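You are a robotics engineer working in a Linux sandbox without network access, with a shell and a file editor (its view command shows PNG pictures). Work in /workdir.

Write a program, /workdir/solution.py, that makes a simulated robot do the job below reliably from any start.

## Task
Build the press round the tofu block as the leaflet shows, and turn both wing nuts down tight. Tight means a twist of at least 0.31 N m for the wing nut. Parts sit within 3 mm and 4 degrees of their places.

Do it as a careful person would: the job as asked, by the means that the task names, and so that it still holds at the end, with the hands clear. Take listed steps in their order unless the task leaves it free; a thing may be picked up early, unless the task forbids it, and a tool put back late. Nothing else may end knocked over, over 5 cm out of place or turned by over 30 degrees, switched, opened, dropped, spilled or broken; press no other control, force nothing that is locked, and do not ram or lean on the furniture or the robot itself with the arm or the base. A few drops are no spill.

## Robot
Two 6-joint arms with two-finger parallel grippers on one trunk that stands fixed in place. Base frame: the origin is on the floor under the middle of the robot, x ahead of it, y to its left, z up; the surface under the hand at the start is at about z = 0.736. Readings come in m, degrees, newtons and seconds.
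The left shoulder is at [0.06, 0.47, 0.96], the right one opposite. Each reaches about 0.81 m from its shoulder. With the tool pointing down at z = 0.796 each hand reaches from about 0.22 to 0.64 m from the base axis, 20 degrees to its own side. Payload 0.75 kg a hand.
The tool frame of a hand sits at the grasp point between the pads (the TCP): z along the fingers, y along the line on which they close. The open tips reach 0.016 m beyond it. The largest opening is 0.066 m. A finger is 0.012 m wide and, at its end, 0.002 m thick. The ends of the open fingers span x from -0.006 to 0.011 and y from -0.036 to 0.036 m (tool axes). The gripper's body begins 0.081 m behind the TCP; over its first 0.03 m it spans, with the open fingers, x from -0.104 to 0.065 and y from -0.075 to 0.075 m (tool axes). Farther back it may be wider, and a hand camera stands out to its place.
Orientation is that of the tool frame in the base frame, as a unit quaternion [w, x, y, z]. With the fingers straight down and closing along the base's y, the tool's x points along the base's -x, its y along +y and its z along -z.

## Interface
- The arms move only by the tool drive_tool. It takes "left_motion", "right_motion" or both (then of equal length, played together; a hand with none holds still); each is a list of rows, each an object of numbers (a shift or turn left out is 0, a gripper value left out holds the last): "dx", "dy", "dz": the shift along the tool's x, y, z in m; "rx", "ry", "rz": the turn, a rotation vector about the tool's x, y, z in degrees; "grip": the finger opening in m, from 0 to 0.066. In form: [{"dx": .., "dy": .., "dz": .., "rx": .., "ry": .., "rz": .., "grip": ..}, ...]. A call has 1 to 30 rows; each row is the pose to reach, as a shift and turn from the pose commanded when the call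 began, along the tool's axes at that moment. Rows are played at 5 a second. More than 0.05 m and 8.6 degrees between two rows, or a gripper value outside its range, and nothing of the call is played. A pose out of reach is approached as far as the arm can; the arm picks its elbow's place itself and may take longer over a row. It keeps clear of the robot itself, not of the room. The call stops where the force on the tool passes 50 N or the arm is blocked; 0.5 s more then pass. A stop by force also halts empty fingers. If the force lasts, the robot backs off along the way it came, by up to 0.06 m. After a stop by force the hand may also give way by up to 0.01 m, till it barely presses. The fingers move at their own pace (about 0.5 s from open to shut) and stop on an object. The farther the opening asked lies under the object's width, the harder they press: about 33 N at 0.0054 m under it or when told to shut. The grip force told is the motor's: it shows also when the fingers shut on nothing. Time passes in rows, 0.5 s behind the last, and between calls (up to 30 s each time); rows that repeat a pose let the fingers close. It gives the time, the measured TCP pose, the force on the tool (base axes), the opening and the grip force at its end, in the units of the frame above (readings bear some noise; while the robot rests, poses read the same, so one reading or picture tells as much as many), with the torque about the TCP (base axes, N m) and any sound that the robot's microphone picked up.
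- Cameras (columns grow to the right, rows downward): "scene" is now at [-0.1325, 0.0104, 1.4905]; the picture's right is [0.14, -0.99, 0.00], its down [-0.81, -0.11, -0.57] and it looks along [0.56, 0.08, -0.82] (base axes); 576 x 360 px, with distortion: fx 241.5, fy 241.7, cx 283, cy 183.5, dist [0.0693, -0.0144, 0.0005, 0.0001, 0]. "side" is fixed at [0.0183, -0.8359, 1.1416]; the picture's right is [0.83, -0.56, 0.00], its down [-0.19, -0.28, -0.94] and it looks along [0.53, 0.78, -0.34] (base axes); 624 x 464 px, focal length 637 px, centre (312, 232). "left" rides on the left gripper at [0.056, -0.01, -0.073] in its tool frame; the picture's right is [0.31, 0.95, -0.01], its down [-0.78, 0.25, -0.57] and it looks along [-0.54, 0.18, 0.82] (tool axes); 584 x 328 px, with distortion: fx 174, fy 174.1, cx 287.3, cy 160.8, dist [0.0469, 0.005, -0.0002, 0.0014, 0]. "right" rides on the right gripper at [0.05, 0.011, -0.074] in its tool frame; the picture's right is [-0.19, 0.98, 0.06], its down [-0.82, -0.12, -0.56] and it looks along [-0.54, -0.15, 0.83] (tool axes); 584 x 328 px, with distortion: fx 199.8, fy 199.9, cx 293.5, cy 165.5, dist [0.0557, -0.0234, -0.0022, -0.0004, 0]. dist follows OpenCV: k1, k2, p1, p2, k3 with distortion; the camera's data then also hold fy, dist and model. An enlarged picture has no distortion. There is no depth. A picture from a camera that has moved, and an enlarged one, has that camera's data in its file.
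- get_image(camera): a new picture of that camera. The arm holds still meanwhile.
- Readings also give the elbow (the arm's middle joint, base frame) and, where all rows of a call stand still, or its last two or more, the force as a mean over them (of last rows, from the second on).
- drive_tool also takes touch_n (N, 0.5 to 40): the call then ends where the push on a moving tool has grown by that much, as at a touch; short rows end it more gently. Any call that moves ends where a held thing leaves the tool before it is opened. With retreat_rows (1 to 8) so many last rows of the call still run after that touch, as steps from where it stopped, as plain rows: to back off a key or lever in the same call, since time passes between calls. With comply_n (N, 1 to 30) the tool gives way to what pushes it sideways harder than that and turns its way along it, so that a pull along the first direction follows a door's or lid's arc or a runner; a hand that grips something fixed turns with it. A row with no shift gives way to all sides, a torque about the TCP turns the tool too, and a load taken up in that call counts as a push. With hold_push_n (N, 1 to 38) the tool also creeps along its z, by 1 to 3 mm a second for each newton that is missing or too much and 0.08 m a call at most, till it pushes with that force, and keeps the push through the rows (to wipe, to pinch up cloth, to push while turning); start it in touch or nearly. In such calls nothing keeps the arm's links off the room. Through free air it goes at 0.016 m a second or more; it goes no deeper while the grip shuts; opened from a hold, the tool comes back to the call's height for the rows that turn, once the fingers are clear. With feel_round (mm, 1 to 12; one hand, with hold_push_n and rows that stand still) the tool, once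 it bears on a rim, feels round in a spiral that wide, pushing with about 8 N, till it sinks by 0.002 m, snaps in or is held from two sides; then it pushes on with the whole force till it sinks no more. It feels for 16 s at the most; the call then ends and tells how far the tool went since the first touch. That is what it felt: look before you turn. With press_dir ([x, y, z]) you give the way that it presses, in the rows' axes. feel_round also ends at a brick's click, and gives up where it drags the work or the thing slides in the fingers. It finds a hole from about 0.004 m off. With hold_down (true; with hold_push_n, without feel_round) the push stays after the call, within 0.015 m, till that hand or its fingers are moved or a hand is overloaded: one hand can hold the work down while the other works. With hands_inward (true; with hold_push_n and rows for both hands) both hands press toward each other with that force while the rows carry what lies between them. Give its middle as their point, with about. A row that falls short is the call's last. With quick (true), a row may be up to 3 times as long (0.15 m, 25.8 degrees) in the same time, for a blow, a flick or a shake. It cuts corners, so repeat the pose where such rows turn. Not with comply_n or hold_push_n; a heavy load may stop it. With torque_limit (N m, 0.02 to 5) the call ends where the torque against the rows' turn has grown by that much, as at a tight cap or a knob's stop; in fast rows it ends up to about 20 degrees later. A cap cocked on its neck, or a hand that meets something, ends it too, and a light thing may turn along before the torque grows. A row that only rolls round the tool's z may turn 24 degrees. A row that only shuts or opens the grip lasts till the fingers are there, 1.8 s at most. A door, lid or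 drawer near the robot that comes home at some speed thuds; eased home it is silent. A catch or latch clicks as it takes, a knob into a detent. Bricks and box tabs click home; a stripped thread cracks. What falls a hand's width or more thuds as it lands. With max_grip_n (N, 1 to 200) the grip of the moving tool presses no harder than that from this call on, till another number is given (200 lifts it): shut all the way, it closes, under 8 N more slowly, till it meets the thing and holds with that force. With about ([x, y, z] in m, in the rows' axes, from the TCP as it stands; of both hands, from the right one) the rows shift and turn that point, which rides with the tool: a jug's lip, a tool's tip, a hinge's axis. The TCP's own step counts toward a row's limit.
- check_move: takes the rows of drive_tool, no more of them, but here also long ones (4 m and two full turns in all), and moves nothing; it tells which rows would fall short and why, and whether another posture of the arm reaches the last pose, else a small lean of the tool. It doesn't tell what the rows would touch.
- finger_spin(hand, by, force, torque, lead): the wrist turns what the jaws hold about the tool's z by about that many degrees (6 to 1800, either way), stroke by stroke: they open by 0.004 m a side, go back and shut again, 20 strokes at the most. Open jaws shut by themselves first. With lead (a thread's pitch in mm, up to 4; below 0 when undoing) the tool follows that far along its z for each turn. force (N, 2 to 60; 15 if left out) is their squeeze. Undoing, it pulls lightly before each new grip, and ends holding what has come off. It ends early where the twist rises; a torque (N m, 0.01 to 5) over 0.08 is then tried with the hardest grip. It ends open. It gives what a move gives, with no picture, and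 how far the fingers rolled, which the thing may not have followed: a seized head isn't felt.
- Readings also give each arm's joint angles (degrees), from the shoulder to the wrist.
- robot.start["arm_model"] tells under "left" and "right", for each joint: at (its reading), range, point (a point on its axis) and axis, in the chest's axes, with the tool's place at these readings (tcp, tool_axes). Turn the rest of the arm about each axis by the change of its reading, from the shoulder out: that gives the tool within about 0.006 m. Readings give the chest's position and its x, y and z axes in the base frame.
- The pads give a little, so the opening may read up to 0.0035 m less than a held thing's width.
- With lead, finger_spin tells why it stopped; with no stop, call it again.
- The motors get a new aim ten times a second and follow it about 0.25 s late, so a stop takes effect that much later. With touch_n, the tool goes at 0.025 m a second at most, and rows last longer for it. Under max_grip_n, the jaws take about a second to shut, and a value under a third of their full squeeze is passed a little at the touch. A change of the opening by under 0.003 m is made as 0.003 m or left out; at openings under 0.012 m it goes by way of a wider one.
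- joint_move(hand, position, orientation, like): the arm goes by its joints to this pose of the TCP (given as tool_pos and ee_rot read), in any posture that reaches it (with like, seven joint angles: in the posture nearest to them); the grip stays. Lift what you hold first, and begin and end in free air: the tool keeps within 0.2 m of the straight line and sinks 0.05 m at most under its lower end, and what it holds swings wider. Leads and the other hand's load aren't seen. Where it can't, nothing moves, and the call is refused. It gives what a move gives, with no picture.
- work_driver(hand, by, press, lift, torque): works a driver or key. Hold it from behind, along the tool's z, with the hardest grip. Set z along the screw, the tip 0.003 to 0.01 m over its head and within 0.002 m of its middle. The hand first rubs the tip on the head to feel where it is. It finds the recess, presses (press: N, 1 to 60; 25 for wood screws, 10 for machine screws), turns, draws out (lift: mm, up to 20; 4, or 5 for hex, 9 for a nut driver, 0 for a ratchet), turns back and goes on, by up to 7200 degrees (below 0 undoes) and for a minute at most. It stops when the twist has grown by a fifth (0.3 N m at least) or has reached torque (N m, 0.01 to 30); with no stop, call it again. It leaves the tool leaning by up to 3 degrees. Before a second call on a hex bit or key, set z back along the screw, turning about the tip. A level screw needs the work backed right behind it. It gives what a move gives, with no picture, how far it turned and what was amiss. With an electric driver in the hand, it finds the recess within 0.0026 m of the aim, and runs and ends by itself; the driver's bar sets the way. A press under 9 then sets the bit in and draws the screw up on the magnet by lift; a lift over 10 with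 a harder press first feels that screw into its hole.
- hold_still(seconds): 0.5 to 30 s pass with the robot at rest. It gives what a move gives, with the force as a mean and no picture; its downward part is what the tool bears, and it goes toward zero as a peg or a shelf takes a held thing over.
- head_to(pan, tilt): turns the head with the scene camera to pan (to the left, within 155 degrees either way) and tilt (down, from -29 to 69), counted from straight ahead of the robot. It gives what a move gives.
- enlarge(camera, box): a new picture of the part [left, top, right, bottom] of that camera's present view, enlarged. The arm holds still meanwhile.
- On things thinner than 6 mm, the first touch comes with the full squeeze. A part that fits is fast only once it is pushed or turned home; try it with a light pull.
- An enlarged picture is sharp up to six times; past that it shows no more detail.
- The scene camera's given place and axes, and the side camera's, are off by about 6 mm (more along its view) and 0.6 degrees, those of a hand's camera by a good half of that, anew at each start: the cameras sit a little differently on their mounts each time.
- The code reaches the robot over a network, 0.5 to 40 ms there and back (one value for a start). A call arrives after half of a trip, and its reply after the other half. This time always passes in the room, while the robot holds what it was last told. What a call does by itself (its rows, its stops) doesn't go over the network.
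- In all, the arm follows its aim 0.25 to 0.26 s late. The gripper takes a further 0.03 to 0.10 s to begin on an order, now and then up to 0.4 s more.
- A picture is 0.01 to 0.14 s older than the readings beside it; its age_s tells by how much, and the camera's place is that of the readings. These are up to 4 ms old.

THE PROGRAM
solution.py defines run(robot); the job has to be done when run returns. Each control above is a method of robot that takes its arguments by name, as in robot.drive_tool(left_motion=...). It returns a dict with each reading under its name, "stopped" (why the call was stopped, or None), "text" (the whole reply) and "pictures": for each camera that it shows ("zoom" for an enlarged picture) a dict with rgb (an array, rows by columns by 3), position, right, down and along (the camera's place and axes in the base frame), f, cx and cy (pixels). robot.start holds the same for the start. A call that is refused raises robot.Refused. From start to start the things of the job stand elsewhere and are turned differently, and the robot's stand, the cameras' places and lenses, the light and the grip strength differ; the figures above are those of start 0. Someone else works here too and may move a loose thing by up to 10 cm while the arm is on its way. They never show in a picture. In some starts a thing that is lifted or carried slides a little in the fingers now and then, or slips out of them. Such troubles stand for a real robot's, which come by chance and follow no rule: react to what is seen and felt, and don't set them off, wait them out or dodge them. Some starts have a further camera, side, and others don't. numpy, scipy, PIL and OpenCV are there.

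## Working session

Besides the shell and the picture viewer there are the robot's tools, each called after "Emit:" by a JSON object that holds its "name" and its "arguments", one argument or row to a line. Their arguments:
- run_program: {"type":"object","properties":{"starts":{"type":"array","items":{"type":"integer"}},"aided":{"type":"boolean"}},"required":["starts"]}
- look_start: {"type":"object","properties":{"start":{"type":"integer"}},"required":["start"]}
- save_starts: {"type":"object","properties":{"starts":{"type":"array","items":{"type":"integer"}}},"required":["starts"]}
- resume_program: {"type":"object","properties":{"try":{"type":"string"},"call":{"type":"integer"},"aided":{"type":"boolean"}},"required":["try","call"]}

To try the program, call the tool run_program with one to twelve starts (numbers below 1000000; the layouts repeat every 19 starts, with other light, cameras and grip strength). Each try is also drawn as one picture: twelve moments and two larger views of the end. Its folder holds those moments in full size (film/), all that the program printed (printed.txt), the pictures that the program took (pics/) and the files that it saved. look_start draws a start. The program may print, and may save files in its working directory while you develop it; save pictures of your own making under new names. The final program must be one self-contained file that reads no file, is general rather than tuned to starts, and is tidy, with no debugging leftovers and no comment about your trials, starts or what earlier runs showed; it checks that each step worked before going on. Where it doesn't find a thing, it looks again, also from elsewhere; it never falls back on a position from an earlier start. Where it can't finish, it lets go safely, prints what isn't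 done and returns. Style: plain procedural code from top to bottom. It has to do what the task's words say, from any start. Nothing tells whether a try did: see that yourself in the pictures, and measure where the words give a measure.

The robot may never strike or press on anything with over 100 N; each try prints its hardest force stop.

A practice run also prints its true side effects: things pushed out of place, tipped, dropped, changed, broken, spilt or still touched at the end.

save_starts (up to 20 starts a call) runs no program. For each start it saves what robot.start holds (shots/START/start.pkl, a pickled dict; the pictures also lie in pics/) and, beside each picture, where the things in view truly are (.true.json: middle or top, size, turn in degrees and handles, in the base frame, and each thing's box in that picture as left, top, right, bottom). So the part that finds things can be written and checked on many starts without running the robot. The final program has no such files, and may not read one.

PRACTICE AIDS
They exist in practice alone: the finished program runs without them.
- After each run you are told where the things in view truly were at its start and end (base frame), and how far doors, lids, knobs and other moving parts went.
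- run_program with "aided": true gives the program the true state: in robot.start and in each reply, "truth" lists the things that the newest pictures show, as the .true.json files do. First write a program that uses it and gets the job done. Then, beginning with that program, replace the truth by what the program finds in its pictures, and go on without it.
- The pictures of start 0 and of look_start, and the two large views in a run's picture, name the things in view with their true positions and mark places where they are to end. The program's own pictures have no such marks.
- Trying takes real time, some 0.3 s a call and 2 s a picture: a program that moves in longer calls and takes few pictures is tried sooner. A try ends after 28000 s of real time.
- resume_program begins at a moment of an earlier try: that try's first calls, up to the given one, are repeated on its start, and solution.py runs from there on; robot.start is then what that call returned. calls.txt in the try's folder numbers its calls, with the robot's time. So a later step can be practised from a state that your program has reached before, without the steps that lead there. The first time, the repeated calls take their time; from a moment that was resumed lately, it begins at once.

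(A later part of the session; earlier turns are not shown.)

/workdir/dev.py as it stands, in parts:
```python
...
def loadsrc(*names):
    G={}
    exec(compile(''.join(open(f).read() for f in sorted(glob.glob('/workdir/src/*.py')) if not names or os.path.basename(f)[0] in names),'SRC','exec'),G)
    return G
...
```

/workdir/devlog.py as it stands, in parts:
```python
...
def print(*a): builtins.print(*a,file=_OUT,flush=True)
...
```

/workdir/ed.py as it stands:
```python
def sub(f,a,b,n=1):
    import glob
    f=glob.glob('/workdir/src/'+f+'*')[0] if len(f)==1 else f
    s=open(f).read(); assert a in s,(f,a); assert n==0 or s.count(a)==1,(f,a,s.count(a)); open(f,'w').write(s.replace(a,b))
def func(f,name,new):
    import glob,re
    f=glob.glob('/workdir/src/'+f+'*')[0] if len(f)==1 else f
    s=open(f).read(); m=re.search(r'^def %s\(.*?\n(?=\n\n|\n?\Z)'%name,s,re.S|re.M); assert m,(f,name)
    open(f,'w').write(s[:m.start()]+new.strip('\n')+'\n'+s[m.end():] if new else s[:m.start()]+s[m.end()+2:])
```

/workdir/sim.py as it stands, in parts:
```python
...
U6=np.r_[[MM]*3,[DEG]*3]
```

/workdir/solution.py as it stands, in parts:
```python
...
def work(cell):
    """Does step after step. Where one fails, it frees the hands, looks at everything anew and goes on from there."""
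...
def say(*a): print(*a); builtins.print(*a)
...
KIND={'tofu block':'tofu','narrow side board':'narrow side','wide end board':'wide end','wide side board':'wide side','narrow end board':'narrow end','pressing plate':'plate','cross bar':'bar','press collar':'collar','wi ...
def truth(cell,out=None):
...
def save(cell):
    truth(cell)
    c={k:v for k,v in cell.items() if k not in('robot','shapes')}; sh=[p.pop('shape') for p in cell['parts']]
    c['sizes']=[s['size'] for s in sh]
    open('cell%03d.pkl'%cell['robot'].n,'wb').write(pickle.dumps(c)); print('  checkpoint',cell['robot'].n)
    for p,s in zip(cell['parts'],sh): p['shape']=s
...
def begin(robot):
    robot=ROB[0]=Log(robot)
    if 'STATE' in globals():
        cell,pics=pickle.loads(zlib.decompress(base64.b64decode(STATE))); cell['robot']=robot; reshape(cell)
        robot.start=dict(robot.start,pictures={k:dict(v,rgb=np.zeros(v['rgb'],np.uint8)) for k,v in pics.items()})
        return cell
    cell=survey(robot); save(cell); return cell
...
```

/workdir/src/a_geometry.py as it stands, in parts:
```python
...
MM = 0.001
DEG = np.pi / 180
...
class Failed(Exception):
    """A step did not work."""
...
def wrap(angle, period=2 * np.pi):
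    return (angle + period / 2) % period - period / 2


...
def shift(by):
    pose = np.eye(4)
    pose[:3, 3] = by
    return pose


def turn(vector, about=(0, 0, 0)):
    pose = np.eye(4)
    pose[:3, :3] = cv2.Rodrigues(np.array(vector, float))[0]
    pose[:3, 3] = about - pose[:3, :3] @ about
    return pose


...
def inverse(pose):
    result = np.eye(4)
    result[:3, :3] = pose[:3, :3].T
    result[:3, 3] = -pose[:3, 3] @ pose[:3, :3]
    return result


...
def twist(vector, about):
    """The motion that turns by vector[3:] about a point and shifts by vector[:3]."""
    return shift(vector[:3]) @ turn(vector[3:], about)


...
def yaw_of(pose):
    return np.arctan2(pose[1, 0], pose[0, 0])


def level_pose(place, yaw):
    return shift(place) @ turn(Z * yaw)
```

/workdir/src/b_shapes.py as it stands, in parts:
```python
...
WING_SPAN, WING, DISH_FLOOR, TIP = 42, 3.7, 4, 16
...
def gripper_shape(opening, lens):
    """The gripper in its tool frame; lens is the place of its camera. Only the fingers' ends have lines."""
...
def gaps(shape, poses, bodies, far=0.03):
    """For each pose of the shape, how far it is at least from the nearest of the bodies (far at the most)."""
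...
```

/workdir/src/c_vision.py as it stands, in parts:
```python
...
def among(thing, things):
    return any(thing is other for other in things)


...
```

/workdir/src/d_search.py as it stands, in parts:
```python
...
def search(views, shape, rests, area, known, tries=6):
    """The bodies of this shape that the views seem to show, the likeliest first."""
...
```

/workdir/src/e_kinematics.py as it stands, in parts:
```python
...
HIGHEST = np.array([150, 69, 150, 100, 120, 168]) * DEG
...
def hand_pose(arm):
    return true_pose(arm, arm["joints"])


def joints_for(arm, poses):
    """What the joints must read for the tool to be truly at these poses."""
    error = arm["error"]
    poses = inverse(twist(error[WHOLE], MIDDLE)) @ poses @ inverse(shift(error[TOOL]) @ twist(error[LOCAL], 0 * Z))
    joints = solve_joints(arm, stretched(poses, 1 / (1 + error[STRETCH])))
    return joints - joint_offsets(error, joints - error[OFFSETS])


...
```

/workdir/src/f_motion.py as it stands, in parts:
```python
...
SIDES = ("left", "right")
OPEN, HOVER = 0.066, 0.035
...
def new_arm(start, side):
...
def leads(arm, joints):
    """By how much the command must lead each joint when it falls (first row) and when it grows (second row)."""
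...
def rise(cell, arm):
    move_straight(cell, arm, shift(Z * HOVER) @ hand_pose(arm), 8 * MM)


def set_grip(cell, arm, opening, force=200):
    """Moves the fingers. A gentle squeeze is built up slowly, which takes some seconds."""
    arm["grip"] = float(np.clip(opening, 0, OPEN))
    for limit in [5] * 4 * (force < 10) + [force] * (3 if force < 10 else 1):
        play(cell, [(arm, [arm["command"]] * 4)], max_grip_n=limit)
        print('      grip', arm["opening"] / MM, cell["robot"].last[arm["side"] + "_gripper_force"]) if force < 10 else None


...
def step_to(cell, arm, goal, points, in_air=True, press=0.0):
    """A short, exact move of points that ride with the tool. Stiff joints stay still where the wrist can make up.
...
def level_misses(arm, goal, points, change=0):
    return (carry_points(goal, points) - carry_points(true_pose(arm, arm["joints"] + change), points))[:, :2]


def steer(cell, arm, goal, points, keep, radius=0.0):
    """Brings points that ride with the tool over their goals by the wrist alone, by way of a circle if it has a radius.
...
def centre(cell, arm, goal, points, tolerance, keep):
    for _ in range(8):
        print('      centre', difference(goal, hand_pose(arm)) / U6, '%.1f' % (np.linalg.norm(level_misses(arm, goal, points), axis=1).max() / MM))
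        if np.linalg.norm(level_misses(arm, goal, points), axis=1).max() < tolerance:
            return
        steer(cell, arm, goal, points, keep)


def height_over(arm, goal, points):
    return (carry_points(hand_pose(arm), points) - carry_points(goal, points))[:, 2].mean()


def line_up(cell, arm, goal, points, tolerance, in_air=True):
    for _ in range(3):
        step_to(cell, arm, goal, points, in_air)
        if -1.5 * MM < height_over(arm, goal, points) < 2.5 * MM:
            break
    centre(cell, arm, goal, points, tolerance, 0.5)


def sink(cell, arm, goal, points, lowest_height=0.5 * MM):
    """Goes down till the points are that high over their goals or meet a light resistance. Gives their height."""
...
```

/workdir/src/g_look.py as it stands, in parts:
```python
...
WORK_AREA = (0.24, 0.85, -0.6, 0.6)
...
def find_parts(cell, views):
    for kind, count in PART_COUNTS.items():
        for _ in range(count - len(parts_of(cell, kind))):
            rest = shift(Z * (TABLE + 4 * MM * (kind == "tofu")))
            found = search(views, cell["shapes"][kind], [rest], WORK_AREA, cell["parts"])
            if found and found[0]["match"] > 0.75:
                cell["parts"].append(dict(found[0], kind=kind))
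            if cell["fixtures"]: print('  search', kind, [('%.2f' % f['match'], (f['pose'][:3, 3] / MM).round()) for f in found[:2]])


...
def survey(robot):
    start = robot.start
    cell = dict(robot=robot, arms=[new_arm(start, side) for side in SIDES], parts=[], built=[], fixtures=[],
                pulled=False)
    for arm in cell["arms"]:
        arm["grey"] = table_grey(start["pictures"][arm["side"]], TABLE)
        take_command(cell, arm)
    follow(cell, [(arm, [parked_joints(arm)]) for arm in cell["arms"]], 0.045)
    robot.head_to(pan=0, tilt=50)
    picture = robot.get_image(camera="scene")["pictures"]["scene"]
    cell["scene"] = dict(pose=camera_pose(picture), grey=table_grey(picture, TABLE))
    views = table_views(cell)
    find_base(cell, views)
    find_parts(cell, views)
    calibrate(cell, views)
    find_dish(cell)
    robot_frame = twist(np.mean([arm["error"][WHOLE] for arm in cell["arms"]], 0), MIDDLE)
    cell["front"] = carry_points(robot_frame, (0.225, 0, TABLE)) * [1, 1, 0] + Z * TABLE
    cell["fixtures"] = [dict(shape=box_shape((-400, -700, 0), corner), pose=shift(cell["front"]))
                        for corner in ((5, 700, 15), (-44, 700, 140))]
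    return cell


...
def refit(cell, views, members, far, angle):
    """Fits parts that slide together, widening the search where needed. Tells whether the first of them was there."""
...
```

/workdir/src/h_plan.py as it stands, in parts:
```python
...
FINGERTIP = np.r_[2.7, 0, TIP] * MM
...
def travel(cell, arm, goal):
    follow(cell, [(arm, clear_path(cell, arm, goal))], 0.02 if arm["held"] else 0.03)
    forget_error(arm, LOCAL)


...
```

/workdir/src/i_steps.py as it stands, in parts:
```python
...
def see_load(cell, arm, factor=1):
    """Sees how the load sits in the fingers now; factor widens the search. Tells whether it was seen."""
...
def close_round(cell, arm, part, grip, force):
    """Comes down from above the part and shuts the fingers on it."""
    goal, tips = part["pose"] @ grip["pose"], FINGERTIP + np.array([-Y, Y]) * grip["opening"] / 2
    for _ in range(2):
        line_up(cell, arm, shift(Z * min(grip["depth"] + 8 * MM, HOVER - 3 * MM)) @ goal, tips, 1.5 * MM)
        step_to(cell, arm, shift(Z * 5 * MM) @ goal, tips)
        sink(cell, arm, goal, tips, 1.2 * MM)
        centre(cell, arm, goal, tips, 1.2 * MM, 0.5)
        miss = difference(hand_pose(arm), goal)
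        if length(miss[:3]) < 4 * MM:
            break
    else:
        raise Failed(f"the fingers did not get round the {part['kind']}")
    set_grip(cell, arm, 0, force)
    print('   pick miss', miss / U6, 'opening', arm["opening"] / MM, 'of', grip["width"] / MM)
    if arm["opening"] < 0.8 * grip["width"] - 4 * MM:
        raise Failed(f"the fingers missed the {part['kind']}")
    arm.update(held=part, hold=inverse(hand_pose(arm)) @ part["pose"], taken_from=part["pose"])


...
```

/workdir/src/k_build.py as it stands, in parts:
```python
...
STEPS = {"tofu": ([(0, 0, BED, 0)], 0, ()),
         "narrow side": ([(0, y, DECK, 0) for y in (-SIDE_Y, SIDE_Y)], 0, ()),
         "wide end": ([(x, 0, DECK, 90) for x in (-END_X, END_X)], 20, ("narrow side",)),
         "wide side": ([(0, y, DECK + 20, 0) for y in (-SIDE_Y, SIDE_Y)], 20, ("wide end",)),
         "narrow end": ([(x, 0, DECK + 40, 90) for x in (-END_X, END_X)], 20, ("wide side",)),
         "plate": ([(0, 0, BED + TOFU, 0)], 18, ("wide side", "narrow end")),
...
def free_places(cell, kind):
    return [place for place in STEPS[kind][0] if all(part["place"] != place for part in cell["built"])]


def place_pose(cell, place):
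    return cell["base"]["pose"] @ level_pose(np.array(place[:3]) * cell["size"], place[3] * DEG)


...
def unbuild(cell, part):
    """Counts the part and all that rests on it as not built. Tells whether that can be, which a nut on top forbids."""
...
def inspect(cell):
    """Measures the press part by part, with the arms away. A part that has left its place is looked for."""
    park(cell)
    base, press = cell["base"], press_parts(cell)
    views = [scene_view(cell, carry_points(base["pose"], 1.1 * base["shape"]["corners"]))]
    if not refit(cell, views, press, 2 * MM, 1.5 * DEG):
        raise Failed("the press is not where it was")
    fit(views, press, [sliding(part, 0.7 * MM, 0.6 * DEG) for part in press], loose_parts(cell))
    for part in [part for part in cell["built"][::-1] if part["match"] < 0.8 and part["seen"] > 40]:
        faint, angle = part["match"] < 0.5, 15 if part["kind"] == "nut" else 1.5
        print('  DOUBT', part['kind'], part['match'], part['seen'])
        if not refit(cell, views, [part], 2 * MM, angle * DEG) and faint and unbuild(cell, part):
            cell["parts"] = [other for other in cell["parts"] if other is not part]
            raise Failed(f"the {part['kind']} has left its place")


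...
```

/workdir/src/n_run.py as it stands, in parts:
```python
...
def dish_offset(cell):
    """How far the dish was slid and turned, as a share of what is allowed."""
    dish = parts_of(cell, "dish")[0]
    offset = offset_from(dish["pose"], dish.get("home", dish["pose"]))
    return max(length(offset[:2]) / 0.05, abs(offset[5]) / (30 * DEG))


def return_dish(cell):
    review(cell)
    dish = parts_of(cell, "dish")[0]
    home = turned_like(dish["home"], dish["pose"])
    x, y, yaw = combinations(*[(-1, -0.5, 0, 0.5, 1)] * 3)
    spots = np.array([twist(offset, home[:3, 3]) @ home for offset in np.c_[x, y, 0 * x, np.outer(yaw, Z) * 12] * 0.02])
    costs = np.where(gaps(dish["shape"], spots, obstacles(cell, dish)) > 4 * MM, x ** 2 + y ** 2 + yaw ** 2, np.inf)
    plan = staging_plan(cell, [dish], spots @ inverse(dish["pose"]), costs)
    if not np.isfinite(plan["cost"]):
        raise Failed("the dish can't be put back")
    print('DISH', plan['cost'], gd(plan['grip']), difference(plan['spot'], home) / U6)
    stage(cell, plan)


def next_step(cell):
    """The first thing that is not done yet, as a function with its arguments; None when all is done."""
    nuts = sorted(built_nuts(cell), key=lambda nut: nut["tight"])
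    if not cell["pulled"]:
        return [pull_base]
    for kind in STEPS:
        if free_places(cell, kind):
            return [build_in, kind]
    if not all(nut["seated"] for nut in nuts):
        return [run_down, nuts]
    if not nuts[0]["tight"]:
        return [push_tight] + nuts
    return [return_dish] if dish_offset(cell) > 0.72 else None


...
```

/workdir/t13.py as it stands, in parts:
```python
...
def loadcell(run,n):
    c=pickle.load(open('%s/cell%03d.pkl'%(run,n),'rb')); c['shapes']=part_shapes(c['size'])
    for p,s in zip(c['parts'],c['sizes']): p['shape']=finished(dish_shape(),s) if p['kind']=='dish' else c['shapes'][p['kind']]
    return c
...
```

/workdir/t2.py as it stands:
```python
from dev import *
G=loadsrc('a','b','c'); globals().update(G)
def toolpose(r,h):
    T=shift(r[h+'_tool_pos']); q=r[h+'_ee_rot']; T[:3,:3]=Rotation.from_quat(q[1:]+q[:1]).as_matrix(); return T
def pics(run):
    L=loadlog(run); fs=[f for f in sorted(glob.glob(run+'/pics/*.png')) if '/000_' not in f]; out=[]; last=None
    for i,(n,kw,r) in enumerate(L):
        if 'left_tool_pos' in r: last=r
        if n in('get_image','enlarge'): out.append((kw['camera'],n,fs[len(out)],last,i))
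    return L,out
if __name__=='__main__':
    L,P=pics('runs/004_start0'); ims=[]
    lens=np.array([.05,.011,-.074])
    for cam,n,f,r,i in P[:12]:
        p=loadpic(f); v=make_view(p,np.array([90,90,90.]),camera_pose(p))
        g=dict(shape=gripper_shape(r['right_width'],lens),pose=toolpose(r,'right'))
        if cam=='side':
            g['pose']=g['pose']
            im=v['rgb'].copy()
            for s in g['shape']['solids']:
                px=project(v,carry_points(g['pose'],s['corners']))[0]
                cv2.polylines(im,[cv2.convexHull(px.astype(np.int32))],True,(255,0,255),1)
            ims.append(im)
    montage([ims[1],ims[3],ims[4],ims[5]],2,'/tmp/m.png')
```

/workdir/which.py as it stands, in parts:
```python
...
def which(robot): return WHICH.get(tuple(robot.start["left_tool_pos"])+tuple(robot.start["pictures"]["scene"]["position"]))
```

```bash
cd /workdir && cat > /tmp/a.py <<'E'
from dev import *
G=loadsrc(); globals().update(G)
np.set_printoptions(suppress=True,precision=0,linewidth=200)
sh=gripper_shape(0.066,np.array([.056,0,-.073]))
def P(y,h): return shift((0,y,0))@turn(Y*np.pi)@turn(Z*h*DEG)
print('rows: right heading; cols: left heading',list(range(0,211,15)))
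for hr in range(-60,121,15):
    print('%4d'%hr,gaps(sh,np.array([P(.099,h) for h in range(0,211,15)]),[dict(shape=sh,pose=P(-.099,hr))],0.09)/MM)
E
PYTHONPATH=$PYTHONPATH:/workdir python /tmp/a.py; cat /tmp/b.py | head -50; cat ed.py
```

```text
rows: right heading; cols: left heading [0, 15, 30, 45, 60, 75, 90, 105, 120, 135, 150, 165, 180, 195, 210]
 -60 [ 22.  37.  31.   2. -21. -22.  -1.  25.  35.  20.  22.  21.  22.  37.  43.]
 -45 [50. 56. 30.  0.  2.  5. 19. 23. 20. 43. 46. 43. 50. 61. 52.]
 -30 [48. 48. 42. 30. 31. 23. 11. 12. 22. 46. 61. 48. 48. 48. 47.]
 -15 [45. 42. 48. 56. 37. 10.  9.  9. 21. 43. 48. 42. 45. 42. 48.]
   0 [48. 45. 48. 50. 22.  9. 12.  9. 22. 50. 48. 45. 48. 45. 48.]
  15 [45. 42. 48. 43. 21.  9.  9. 10. 37. 61. 48. 42. 45. 42. 48.]
  30 [48. 48. 61. 46. 22. 12. 11. 23. 43. 52. 47. 48. 48. 48. 61.]
  45 [58. 64. 63. 43. 20. 23. 22. 29. 26. 44. 58. 61. 58. 64. 63.]
  60 [50. 52. 50. 47. 32. 34. 15. 17. 22. 45. 66. 52. 50. 52. 50.]
  75 [46. 43. 47. 60. 43. 15. 12. 10. 22. 45. 51. 43. 46. 43. 47.]
  90 [47. 44. 47. 54. 26. 11. 13. 11. 26. 54. 47. 44. 47. 44. 47.]
 105 [46. 43. 51. 45. 22. 10. 12. 15. 43. 60. 47. 43. 46. 43. 51.]
 120 [50. 52. 66. 45. 22. 17. 15. 34. 32. 47. 50. 52. 50. 52. 66.]
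from t13 import *
import sim
run='026_start24'; n=int(sorted(glob.glob(f'runs/{run}/cell*.pkl'))[-1][-7:-4]); c=loadcell('runs/'+run,n)
G=return_dish.__globals__; G['review']=lambda c:None; G['stage']=lambda c,p:None; G['gd']=gd; G['U6']=U6
return_dish(c)
class R:
    Refused=KeyError; last=dict(time=0,left_contact_force=0,right_contact_force=0)
c['robot']=R
def play(cell,tracks,**o):
    for a,cm in tracks: a['command']=np.array(cm[-1]); a['joints']=a['command']-leads(a,a['command']).mean(0); a['opening']=a['grip'] or .042; a['twist']=0
    if 'torque_limit' in o and min(nut_height(c,n) for n in built_nuts(c))<-.001: 
        for a in c['arms']: a['opening']=.01
G['play']=play
def look(cell,arm,t,*a): t['match']=1; return True
G['look']=look
try: run_down(c,built_nuts(c))
except Failed as e: print(e)
push_tight(c,*built_nuts(c))
def sub(f,a,b,n=1):
    import glob
    f=glob.glob('/workdir/src/'+f+'*')[0] if len(f)==1 else f
    s=open(f).read(); assert a in s,(f,a); assert n==0 or s.count(a)==1,(f,a,s.count(a)); open(f,'w').write(s.replace(a,b))
def func(f,name,new):
    import glob,re
    f=glob.glob('/workdir/src/'+f+'*')[0] if len(f)==1 else f
    s=open(f).read(); m=re.search(r'^def %s\(.*?\n(?=\n\n|\n?\Z)'%name,s,re.S|re.M); assert m,(f,name)
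    open(f,'w').write(s[:m.start()]+new.strip('\n')+'\n'+s[m.end():] if new else s[:m.start()]+s[m.end()+2:])
```

```bash
cd /workdir && cp -r src /tmp/src_027 && cat > src/l_nuts.py <<'E'
# ---------------------------------------------------------------- the wing nuts
# Both nuts are run down together by their wing tips, for under a slanting bar the tofu and the plate creep aside.
# That grip slips before a nut is tight, so in the end the fingers' edges push the wings round.

TIGHT, WRIST_FRICTION = 0.31, 0.1
WANTED_TWIST = 1.5 * TIGHT + WRIST_FRICTION
PITCH, NEARLY_DOWN = 1.25 * MM, 0.9 * MM


def built_nuts(cell):
    return [part for part in cell["built"] if part["kind"] == "nut"]


def nut_height(cell, nut):
    return (nut["pose"] - place_pose(cell, nut["place"]))[2, 3]


def heading_of(joints):
    return joints[5] - joints[0]


def wing_grip(nut):
    return nut["pose"] @ level_pose(Z * (TIP + 5) * MM, 90 * DEG) @ turn(Y * np.pi)


def wing_heading(nut, near=-12 * DEG):
    """The heading, near the given one, at which the hand closes on the wing tips."""
    return near + wrap(heading_of(joints_for(nut["arm"], wing_grip(nut))) - near, np.pi)


def round_nut(nut, heading):
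    return wing_grip(nut) @ turn(Z * (heading - heading_of(joints_for(nut["arm"], wing_grip(nut)))))


def note_turn(nut, angle):
    nut["pose"] = nut["pose"] @ level_pose(-Z * PITCH * angle / (2 * np.pi), -angle)


def roll(cell, nuts, heading, pace=16 * DEG, **options):
    """Rolls the nuts' hands to that heading; a nut that is held turns along. Tells whether they got there."""
    arms = [nut["arm"] for nut in nuts]
    before = [arm["joints"][5] for arm in arms]
    turns = [(heading - heading_of(arm["command"])) * np.eye(6)[5] for arm in arms]
    shares = np.linspace(0, 1, int(np.abs(turns).max() / pace) + 2)[1:, None]
    try:
        play(cell, [(arm, arm["command"] + shares * whole) for arm, whole in zip(arms, turns)], **options)
        arrived = True
    except Failed:
        arrived = False
    for nut, arm, first in zip(nuts, arms, before):
        note_turn(nut, (arm["joints"][5] - first) * (arm["grip"] == 0))
    return arrived


def start_nut(cell, arm, aim):
    """Sets the nut on the tip of its rod and turns it nearly once round. Tells whether it then resists a light pull."""
    nut, middle = arm["held"], [arm["hold"][:3, 3]]
    nut.update(place=aim["place"], arm=arm, seated=False, resisted=0)
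    headings = heading_of(arm["command"]) + np.linspace(0, HIGHEST[5] - arm["command"][5], 5)
    for heading in [*headings[1:], None]:
        seat = level_pose(place_pose(cell, nut["place"])[:3, 3], yaw_of(hand_pose(arm) @ arm["hold"]))
        goal = seat @ inverse(arm["hold"])
        if heading is not None:
            print('   start', sink(cell, arm, goal, middle, 5 * MM) / MM)
            steer(cell, arm, goal, middle, 0)
            roll(cell, [nut], heading, 8 * DEG)
    height = height_over(arm, goal, middle)
    step_to(cell, arm, shift(Z * (height + 6 * MM)) @ goal, middle, False)
    seen = see_load(cell, arm, 2)
    print('   PULL %.1f %.1f seen %.1f' % (height / MM, height_over(arm, goal, middle) / MM, nut_height(cell, nut) / MM), cell['robot'].last[arm['side'] + '_contact_force'])
    if nut_height(cell, nut) > 10.3 * cell["size"]:
        step_to(cell, arm, shift(Z * 0.02) @ goal, middle)
        roll(cell, [nut], headings[0])
        return False
    step_to(cell, arm, shift(Z * (height + MM)) @ goal, middle, False)
    set_grip(cell, arm, OPEN)
    arm["held"] = None
    look_at_nut(cell, nut)
    rise(cell, arm)
    return True


def look_at_nut(cell, nut, trust=1.0):
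    """Sees how the nut is turned, and corrects its height by that share of what shows."""
    axis, height = place_pose(cell, nut["place"])[:2, 3], nut["pose"][2, 3]
    for yaw in yaw_of(nut["pose"]) + np.r_[0, 45, -45, 90] * DEG:
        nut["pose"] = level_pose(np.r_[axis, height], yaw)
        if look(cell, nut["arm"], nut, [0.3 * MM, 0.3 * MM, 1.5 * MM, 0, 0, 6 * DEG]) and nut["match"] > 0.72:
            print('   NUT h %.2f' % (nut_height(cell, nut) / MM), nut['arm']['side'], 'base', cell["base"]["pose"][:2, 3] / MM, '%.1f' % (yaw_of(cell["base"]["pose"]) / DEG))
            nut["pose"] = shift(Z * (1 - trust) * (height - nut["pose"][2, 3])) @ nut["pose"]
            return
    raise Failed("a nut is not seen on its rod")


def centre_on(cell, nut):
    arm = nut["arm"]
    goal, tips = round_nut(nut, heading_of(arm["joints"])), [Z * 0.01]
    if abs(height_over(arm, goal, tips)) > MM or abs(level_misses(arm, goal, tips)).max() > 2 * MM:
        line_up(cell, arm, goal, tips, 0.7 * MM, False)
    else:
        centre(cell, arm, goal, tips, 0.7 * MM, 0.5)


def reach_nut(cell, nut):
    arm = nut["arm"]
    arm["grip"] = OPEN
    travel(cell, arm, joints_for(arm, shift(Z * HOVER) @ round_nut(nut, 0)))
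    look_at_nut(cell, nut)
    line_up(cell, arm, shift(Z * 4 * MM) @ round_nut(nut, 0), [FINGERTIP], 2 * MM)
    centre_on(cell, nut)


def hold_press(cell, nut):
    """Holds the press still by the hub of this nut, with the hand's bracket turned away from the other hand."""
    away = -45 * DEG * np.sign(nut["arm"]["shoulder"][1])
    roll(cell, [nut], np.clip(wing_heading(nut, away + 90 * DEG) - 90 * DEG, away - 60 * DEG, away + 60 * DEG))
    centre_on(cell, nut)
    set_grip(cell, nut["arm"], 13.5 * cell["size"])


def open_hands(cell):
    for arm in cell["arms"]:
        arm["grip"] = OPEN
    play(cell, [(arm, [arm["command"]] * 3) for arm in cell["arms"]])


def turn_nuts(cell, nuts):
    """Turns the free nuts by up to half a turn, slowly where they may seat. One that is lower waits for the other."""
    free = [nut for nut in nuts if not nut["seated"]]
    highest = max(nut_height(cell, nut) for nut in free)
    turning = sorted((nut for nut in free if nut_height(cell, nut) > highest - 0.3 * PITCH), key=wing_heading)
    print('  STROKE t%.0f' % cell['robot'].last['time'], *['%.2f%s' % (nut_height(cell, n) / MM, '*' * among(n, turning)) for n in nuts])
    for nut in nuts:
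        if not among(nut, turning):
            hold_press(cell, nut)
    roll(cell, turning, wing_heading(turning[0]))
    for nut in turning:
        centre_on(cell, nut)
    pace, limit = (5 * DEG, 0.16) if highest < NEARLY_DOWN + 0.15 * PITCH else (16 * DEG, 0.3)
    for nut, heading in zip(turning, [wing_heading(nut) for nut in turning[1:]] + [90 * DEG]):
        set_grip(cell, nut["arm"], 0)
        if abs(nut["arm"]["opening"] - WING_SPAN * cell["size"]) > 5 * MM:
            raise Failed("the fingers missed a nut's wings")
        if not roll(cell, turning, max(heading, heading_of(nut["arm"]["command"])), pace, torque_limit=limit):
            for stopped in turning:
                stopped["seated"] = True
            break
    open_hands(cell)


def push_wings(cell, nut, last):
    """Rolls on slowly, to that heading at the most. Tells whether the wanted twist was met."""
    arm = nut["arm"]
    for _ in range(4):
        if roll(cell, [nut], last, 0.6 * DEG, torque_limit=0.12):
            break
        log = ['%.1f' % ((heading_of(arm["joints"]) - last) / DEG + 60)]
        for _ in range(10):
            roll(cell, [nut], heading_of(arm["command"]) + 0.4 * DEG)
            log.append('%.1f:%.2f' % ((heading_of(arm["joints"]) - last) / DEG + 60, -arm["twist"]))
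            if -arm["twist"] > WANTED_TWIST:
                print('   WIND', arm['side'], 't%.0f' % cell['robot'].last['time'], *log)
                return True
        print('   WIND', arm['side'], *log, 'soft')
    return False


def push_tight(cell, nut, other):
    """Pushes the wings of a seated nut round, and counts how often in a row it has resisted the wanted twist."""
    arm = nut["arm"]
    hold_press(cell, other)
    touch = wing_heading(nut, 20 * DEG - 0.9 * arm["joints"][0]) - 40 * DEG
    roll(cell, [nut], touch - 13 * DEG)
    centre_on(cell, nut)
    set_grip(cell, arm, 24 * cell["size"])
    nut["seated"] = push_wings(cell, nut, touch + 60 * DEG)
    turned = max(0, heading_of(arm["joints"]) - touch)
    note_turn(nut, turned)
    if turned > 9 * DEG:
        nut["resisted"], other["resisted"] = 0, min(other["resisted"], 1)
    nut["resisted"] += nut["seated"]
    print('   PUSHED', arm['side'], '%.0f' % (turned / DEG), nut['resisted'])
    roll(cell, [nut], heading_of(arm["command"]) - 4 * DEG)
    open_hands(cell)
    roll(cell, [nut], 0)


def tighten_nuts(cell, nuts):
    """Runs the nuts down and tightens them in turn, till each has resisted twice without moving on."""
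    inspect(cell)
    for nut in nuts:
        reach_nut(cell, nut)
    for _ in range(40):
        nut, other = sorted(nuts, key=lambda nut: (nut["resisted"], not nut["seated"]))
        if nut["resisted"] > 1:
            for nut in nuts:
                rise(cell, nut["arm"])
            return
        if nut["seated"]:
            push_tight(cell, nut, other)
        else:
            turn_nuts(cell, nuts)
        for nut in nuts:
            look_at_nut(cell, nut, 0.4)
    raise Failed("the nuts don't get tight")


E
cat > /tmp/e.py <<'E'
from ed import *
func('n','next_step','''
def next_step(cell):
    """The first thing that is not done yet, as a function with its arguments; None when all is done."""
    nuts = built_nuts(cell)
    if not cell["pulled"]:
        return [pull_base]
    for kind in STEPS:
        if free_places(cell, kind):
            return [build_in, kind]
    if dish_offset(cell) > 0.72 and cell["dish moves"] < 3:
        return [return_dish]
    return [tighten_nuts, nuts] if any(nut["resisted"] < 2 for nut in nuts) else None
''')
sub('n','''def return_dish(cell):
''','''def return_dish(cell):
    cell["dish moves"] += 1
''')
sub('g','''    cell = dict(robot=robot, arms=[new_arm(start, side) for side in SIDES], parts=[], built=[], fixtures=[],
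                pulled=False)
''','''    cell = {"robot": robot, "arms": [new_arm(start, side) for side in SIDES], "parts": [], "built": [], "fixtures": [],
            "pulled": False, "dish moves": 0}
''')
sub('g','''            found = search(views, cell["shapes"][kind], [rest], WORK_AREA, cell["parts"])
''','''            found = search(views, cell["shapes"][kind], [rest], WORK_AREA,
                           [part for part in cell["parts"] if part["kind"] != "dish"])
''')
sub('k','''    for part in [part for part in cell["built"][::-1] if part["match"] < 0.8 and part["seen"] > 40]:
        faint, angle = part["match"] < 0.5, 15 if part["kind"] == "nut" else 1.5
        print('  DOUBT', part['kind'], part['match'], part['seen'])
        if not refit(cell, views, [part], 2 * MM, angle * DEG) and faint and unbuild(cell, part):''','''    for part in [part for part in cell["built"][::-1] if part["match"] < 0.8 and part["seen"] > 40]:
        faint = part["match"] < 0.5 and part["kind"] != "nut"
        print('  DOUBT', part['kind'], part['match'], part['seen'])
        if not refit(cell, views, [part], 2 * MM, 1.5 * DEG) and faint and unbuild(cell, part):''')
sub('k','''    for _ in range(2):
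        seat = bring_over''','''    for _ in range(3 if part["kind"] == "nut" else 2):
        seat = bring_over''')
E
PYTHONPATH=$PYTHONPATH:/workdir python /tmp/e.py
cat > /tmp/b.py <<'E'
from t13 import *
import sim
run='026_start24'; n=int(sorted(glob.glob(f'runs/{run}/cell*.pkl'))[-1][-7:-4]); c=loadcell('runs/'+run,n)
G=return_dish.__globals__; G['inspect']=lambda c:None; G['stage']=lambda c,p:None; G['gd']=gd; G['U6']=U6
class R:
    Refused=KeyError; last=dict(time=0,left_contact_force=0,right_contact_force=0)
c['robot']=R
for n in built_nuts(c): n.update(seated=False,resisted=0)
def play(cell,tracks,**o):
    for a,cm in tracks:
        stop='torque_limit' in o and min(nut_height(c,n) for n in built_nuts(c))<-.001
        a['command']=np.array(cm[min(len(cm)-1,22) if stop else -1]); a['joints']=a['command']-leads(a,a['command']).mean(0); a['opening']=a['grip'] or .042; a['twist']=-1
        assert abs(a['joints'][5])<169*DEG,a['joints']/DEG
    if stop: raise G['Failed']('x')
G['play']=play
def look(cell,arm,t,*a): t['match']=1; return True
G['look']=look
tighten_nuts(c,built_nuts(c))
E
PYTHONPATH=$PYTHONPATH:/workdir python /tmp/b.py | grep -v "centre\|NUT h" | tail -24
```

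```text
  STROKE t0 7.29* 6.82
  STROKE t0 6.77* 6.82*
  STROKE t0 6.14 6.65*
  STROKE t0 6.14* 6.02*
  STROKE t0 5.52* 5.40*
  STROKE t0 4.89* 4.77*
  STROKE t0 4.27* 4.15*
  STROKE t0 3.64* 3.52*
  STROKE t0 3.02* 2.90*
  STROKE t0 2.39* 2.27*
  STROKE t0 1.77* 1.65*
  STROKE t0 1.14* 1.02*
  STROKE t0 0.52* 0.40*
  STROKE t0 -0.11* -0.23*
  STROKE t0 -0.73* -0.85*
  STROKE t0 -1.36* -1.48*
   WIND right t0 0.4 0.8:1.00
   PUSHED right 1 1
   WIND left t0 0.2 0.6:1.00
   PUSHED left 1 1
   WIND right t0 0.4 0.8:1.00
   PUSHED right 1 2
   WIND left t0 0.2 0.6:1.00
   PUSHED left 1 2
```

```bash
cd /workdir && cat which.py; sed -i 's/    seen = see_load(cell, arm, 2)/    see_load(cell, arm, 2)/' src/l_nuts.py; cat build.py
```

```text
WHICH={(0.3342, 0.1125, 0.976, np.float64(-0.1184), np.float64(-0.0143), np.float64(1.5131)): 19, (0.4187, 0.7667, 0.9509, np.float64(-0.119), np.float64(-0.0011), np.float64(1.5096)): 20, (0.3301, 0.1263, 1.0151, np.float64(-0.1169), np.float64(-0.0041), np.float64(1.5141)): 21, (0.3077, 0.1756, 1.0792, np.float64(-0.1301), np.float64(0.011), np.float64(1.4935)): 22, (0.3635, 0.2062, 1.0353, np.float64(-0.1372), np.float64(-0.0161), np.float64(1.4865)): 23, (0.37, 0.1939, 0.9924, np.float64(-0.1313), np.float64(0.015), np.float64(1.4928)): 24, (0.3251, 0.1377, 1.0037, np.float64(-0.1389), np.float64(-0.0194), np.float64(1.4857)): 25, (0.2772, 0.0847, 1.0842, np.float64(-0.1347), np.float64(-0.0211), np.float64(1.4906)): 26, (0.336, 0.1088, 0.9862, np.float64(-0.1207), np.float64(-0.0106), np.float64(1.5076)): 27}
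def which(robot): return WHICH.get(tuple(robot.start["left_tool_pos"])+tuple(robot.start["pictures"]["scene"]["position"]))
# build.py [script.py|-] [run_dir call]  -> dev solution.py
import sys,glob,pickle,zlib,base64,json
from dev import loadpic
s=''.join(open(f).read() for f in sorted(glob.glob('/workdir/src/*.py')))+open('/workdir/devlog.py').read()
if len(sys.argv)>2:
    run=sys.argv[2]; cell=pickle.load(open('%s/cell%03d.pkl'%(run,int(sys.argv[3])),'rb')); st=run.split('start')[1].split('_')[0].strip('/')
    first=sorted(glob.glob(f'/workdir/runs/*_start{st}/pics/000_left.png'))[0]
    pics={c:loadpic(first.replace('left',c)) for c in('left','right','scene')}
    for p in pics.values(): p['rgb']=p['rgb'].shape
    s+='CALL=%d\n'%int(sys.argv[3])
    s+='STATE=%r\n'%base64.b64encode(zlib.compress(pickle.dumps((cell,pics))))
if sys.argv[1]!='-': s+=open(sys.argv[1]).read()
open('/workdir/solution.py','w').write(s); compile(s,'s','exec')
```

```bash
cd /workdir && cat which.py > /tmp/p.py && cat >> /tmp/p.py <<'E'
T0=time.time(); _next_step=next_step
def next_step(cell):
    if time.time()-T0>4500: raise RuntimeError("dev time")
    return _next_step(cell)
def probe(cell,nut,other,sense,most,top):
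    arm=nut['arm']; R=cell['robot']
    for n in (nut,other): look_at_nut(cell,n,0.4)
    hold_press(cell,other)
    touch=wing_heading(nut,-0.9*arm["joints"][0])-sense*40*DEG
    roll(cell,[nut],touch-sense*10*DEG); centre_on(cell,nut); set_grip(cell,arm,24*cell['size']); log=[]
    for i in range(int(most*2)):
        roll(cell,[nut],heading_of(arm['command'])+sense*.5*DEG)
        log.append('%.1f:%.2f'%(sense*(heading_of(arm['joints'])-touch)/DEG,-sense*arm['twist']))
        if -sense*arm['twist']>top: break
    print('PROBE',arm['side'],sense,*log)
    roll(cell,[nut],heading_of(arm['joints'])-sense*3*DEG); open_hands(cell); roll(cell,[nut],0)
def run(robot):
    import traceback
    global straighten
    w=which(robot)
    if w:
        for k in ('narrow side','wide end','wide side','narrow end'): del STEPS[k]
        STEPS['plate']=(STEPS['plate'][0],0,()); straighten=inspect
        for k in ('narrow side board','wide end board','wide side board','narrow end board'): del KIND[k]
    cell=None
    try:
        cell=begin(robot); work(cell); inspect(cell); save(cell); truth(cell,say)
        say('built',cell and len(cell['built']),'next',cell and _next_step(cell) and _next_step(cell)[0].__name__,'real %.0f'%(time.time()-T0),'troubles',open('out.txt').read().count('Trouble'))
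        nuts=built_nuts(cell)
        if _next_step(cell) is None:
            print('AGAIN')
            for i in range(3): cell['robot'].hold_still(seconds=30)
            for n in nuts: n['resisted']=1
            tighten_nuts(cell,nuts); truth(cell)
            if w:
                for n in nuts: reach_nut(cell,n)
                if w%2: probe(cell,*nuts,-1,30,1.5)
                else: probe(cell,*nuts,1,40,3)
    except Exception as e: print(traceback.format_exc()); say('EXC',repr(e)[:200])
E
python build.py /tmp/p.py && python lint.py solution.py
```

```text
UNDEFINED STATE in begin
shadows forget_error {'which'}
shadows subset {'which'}
shadows best_grip {'which'}
unused local probe {'i', 'R'}
unused local run {'i', 'straighten'}
shadows run {'straighten'}
```

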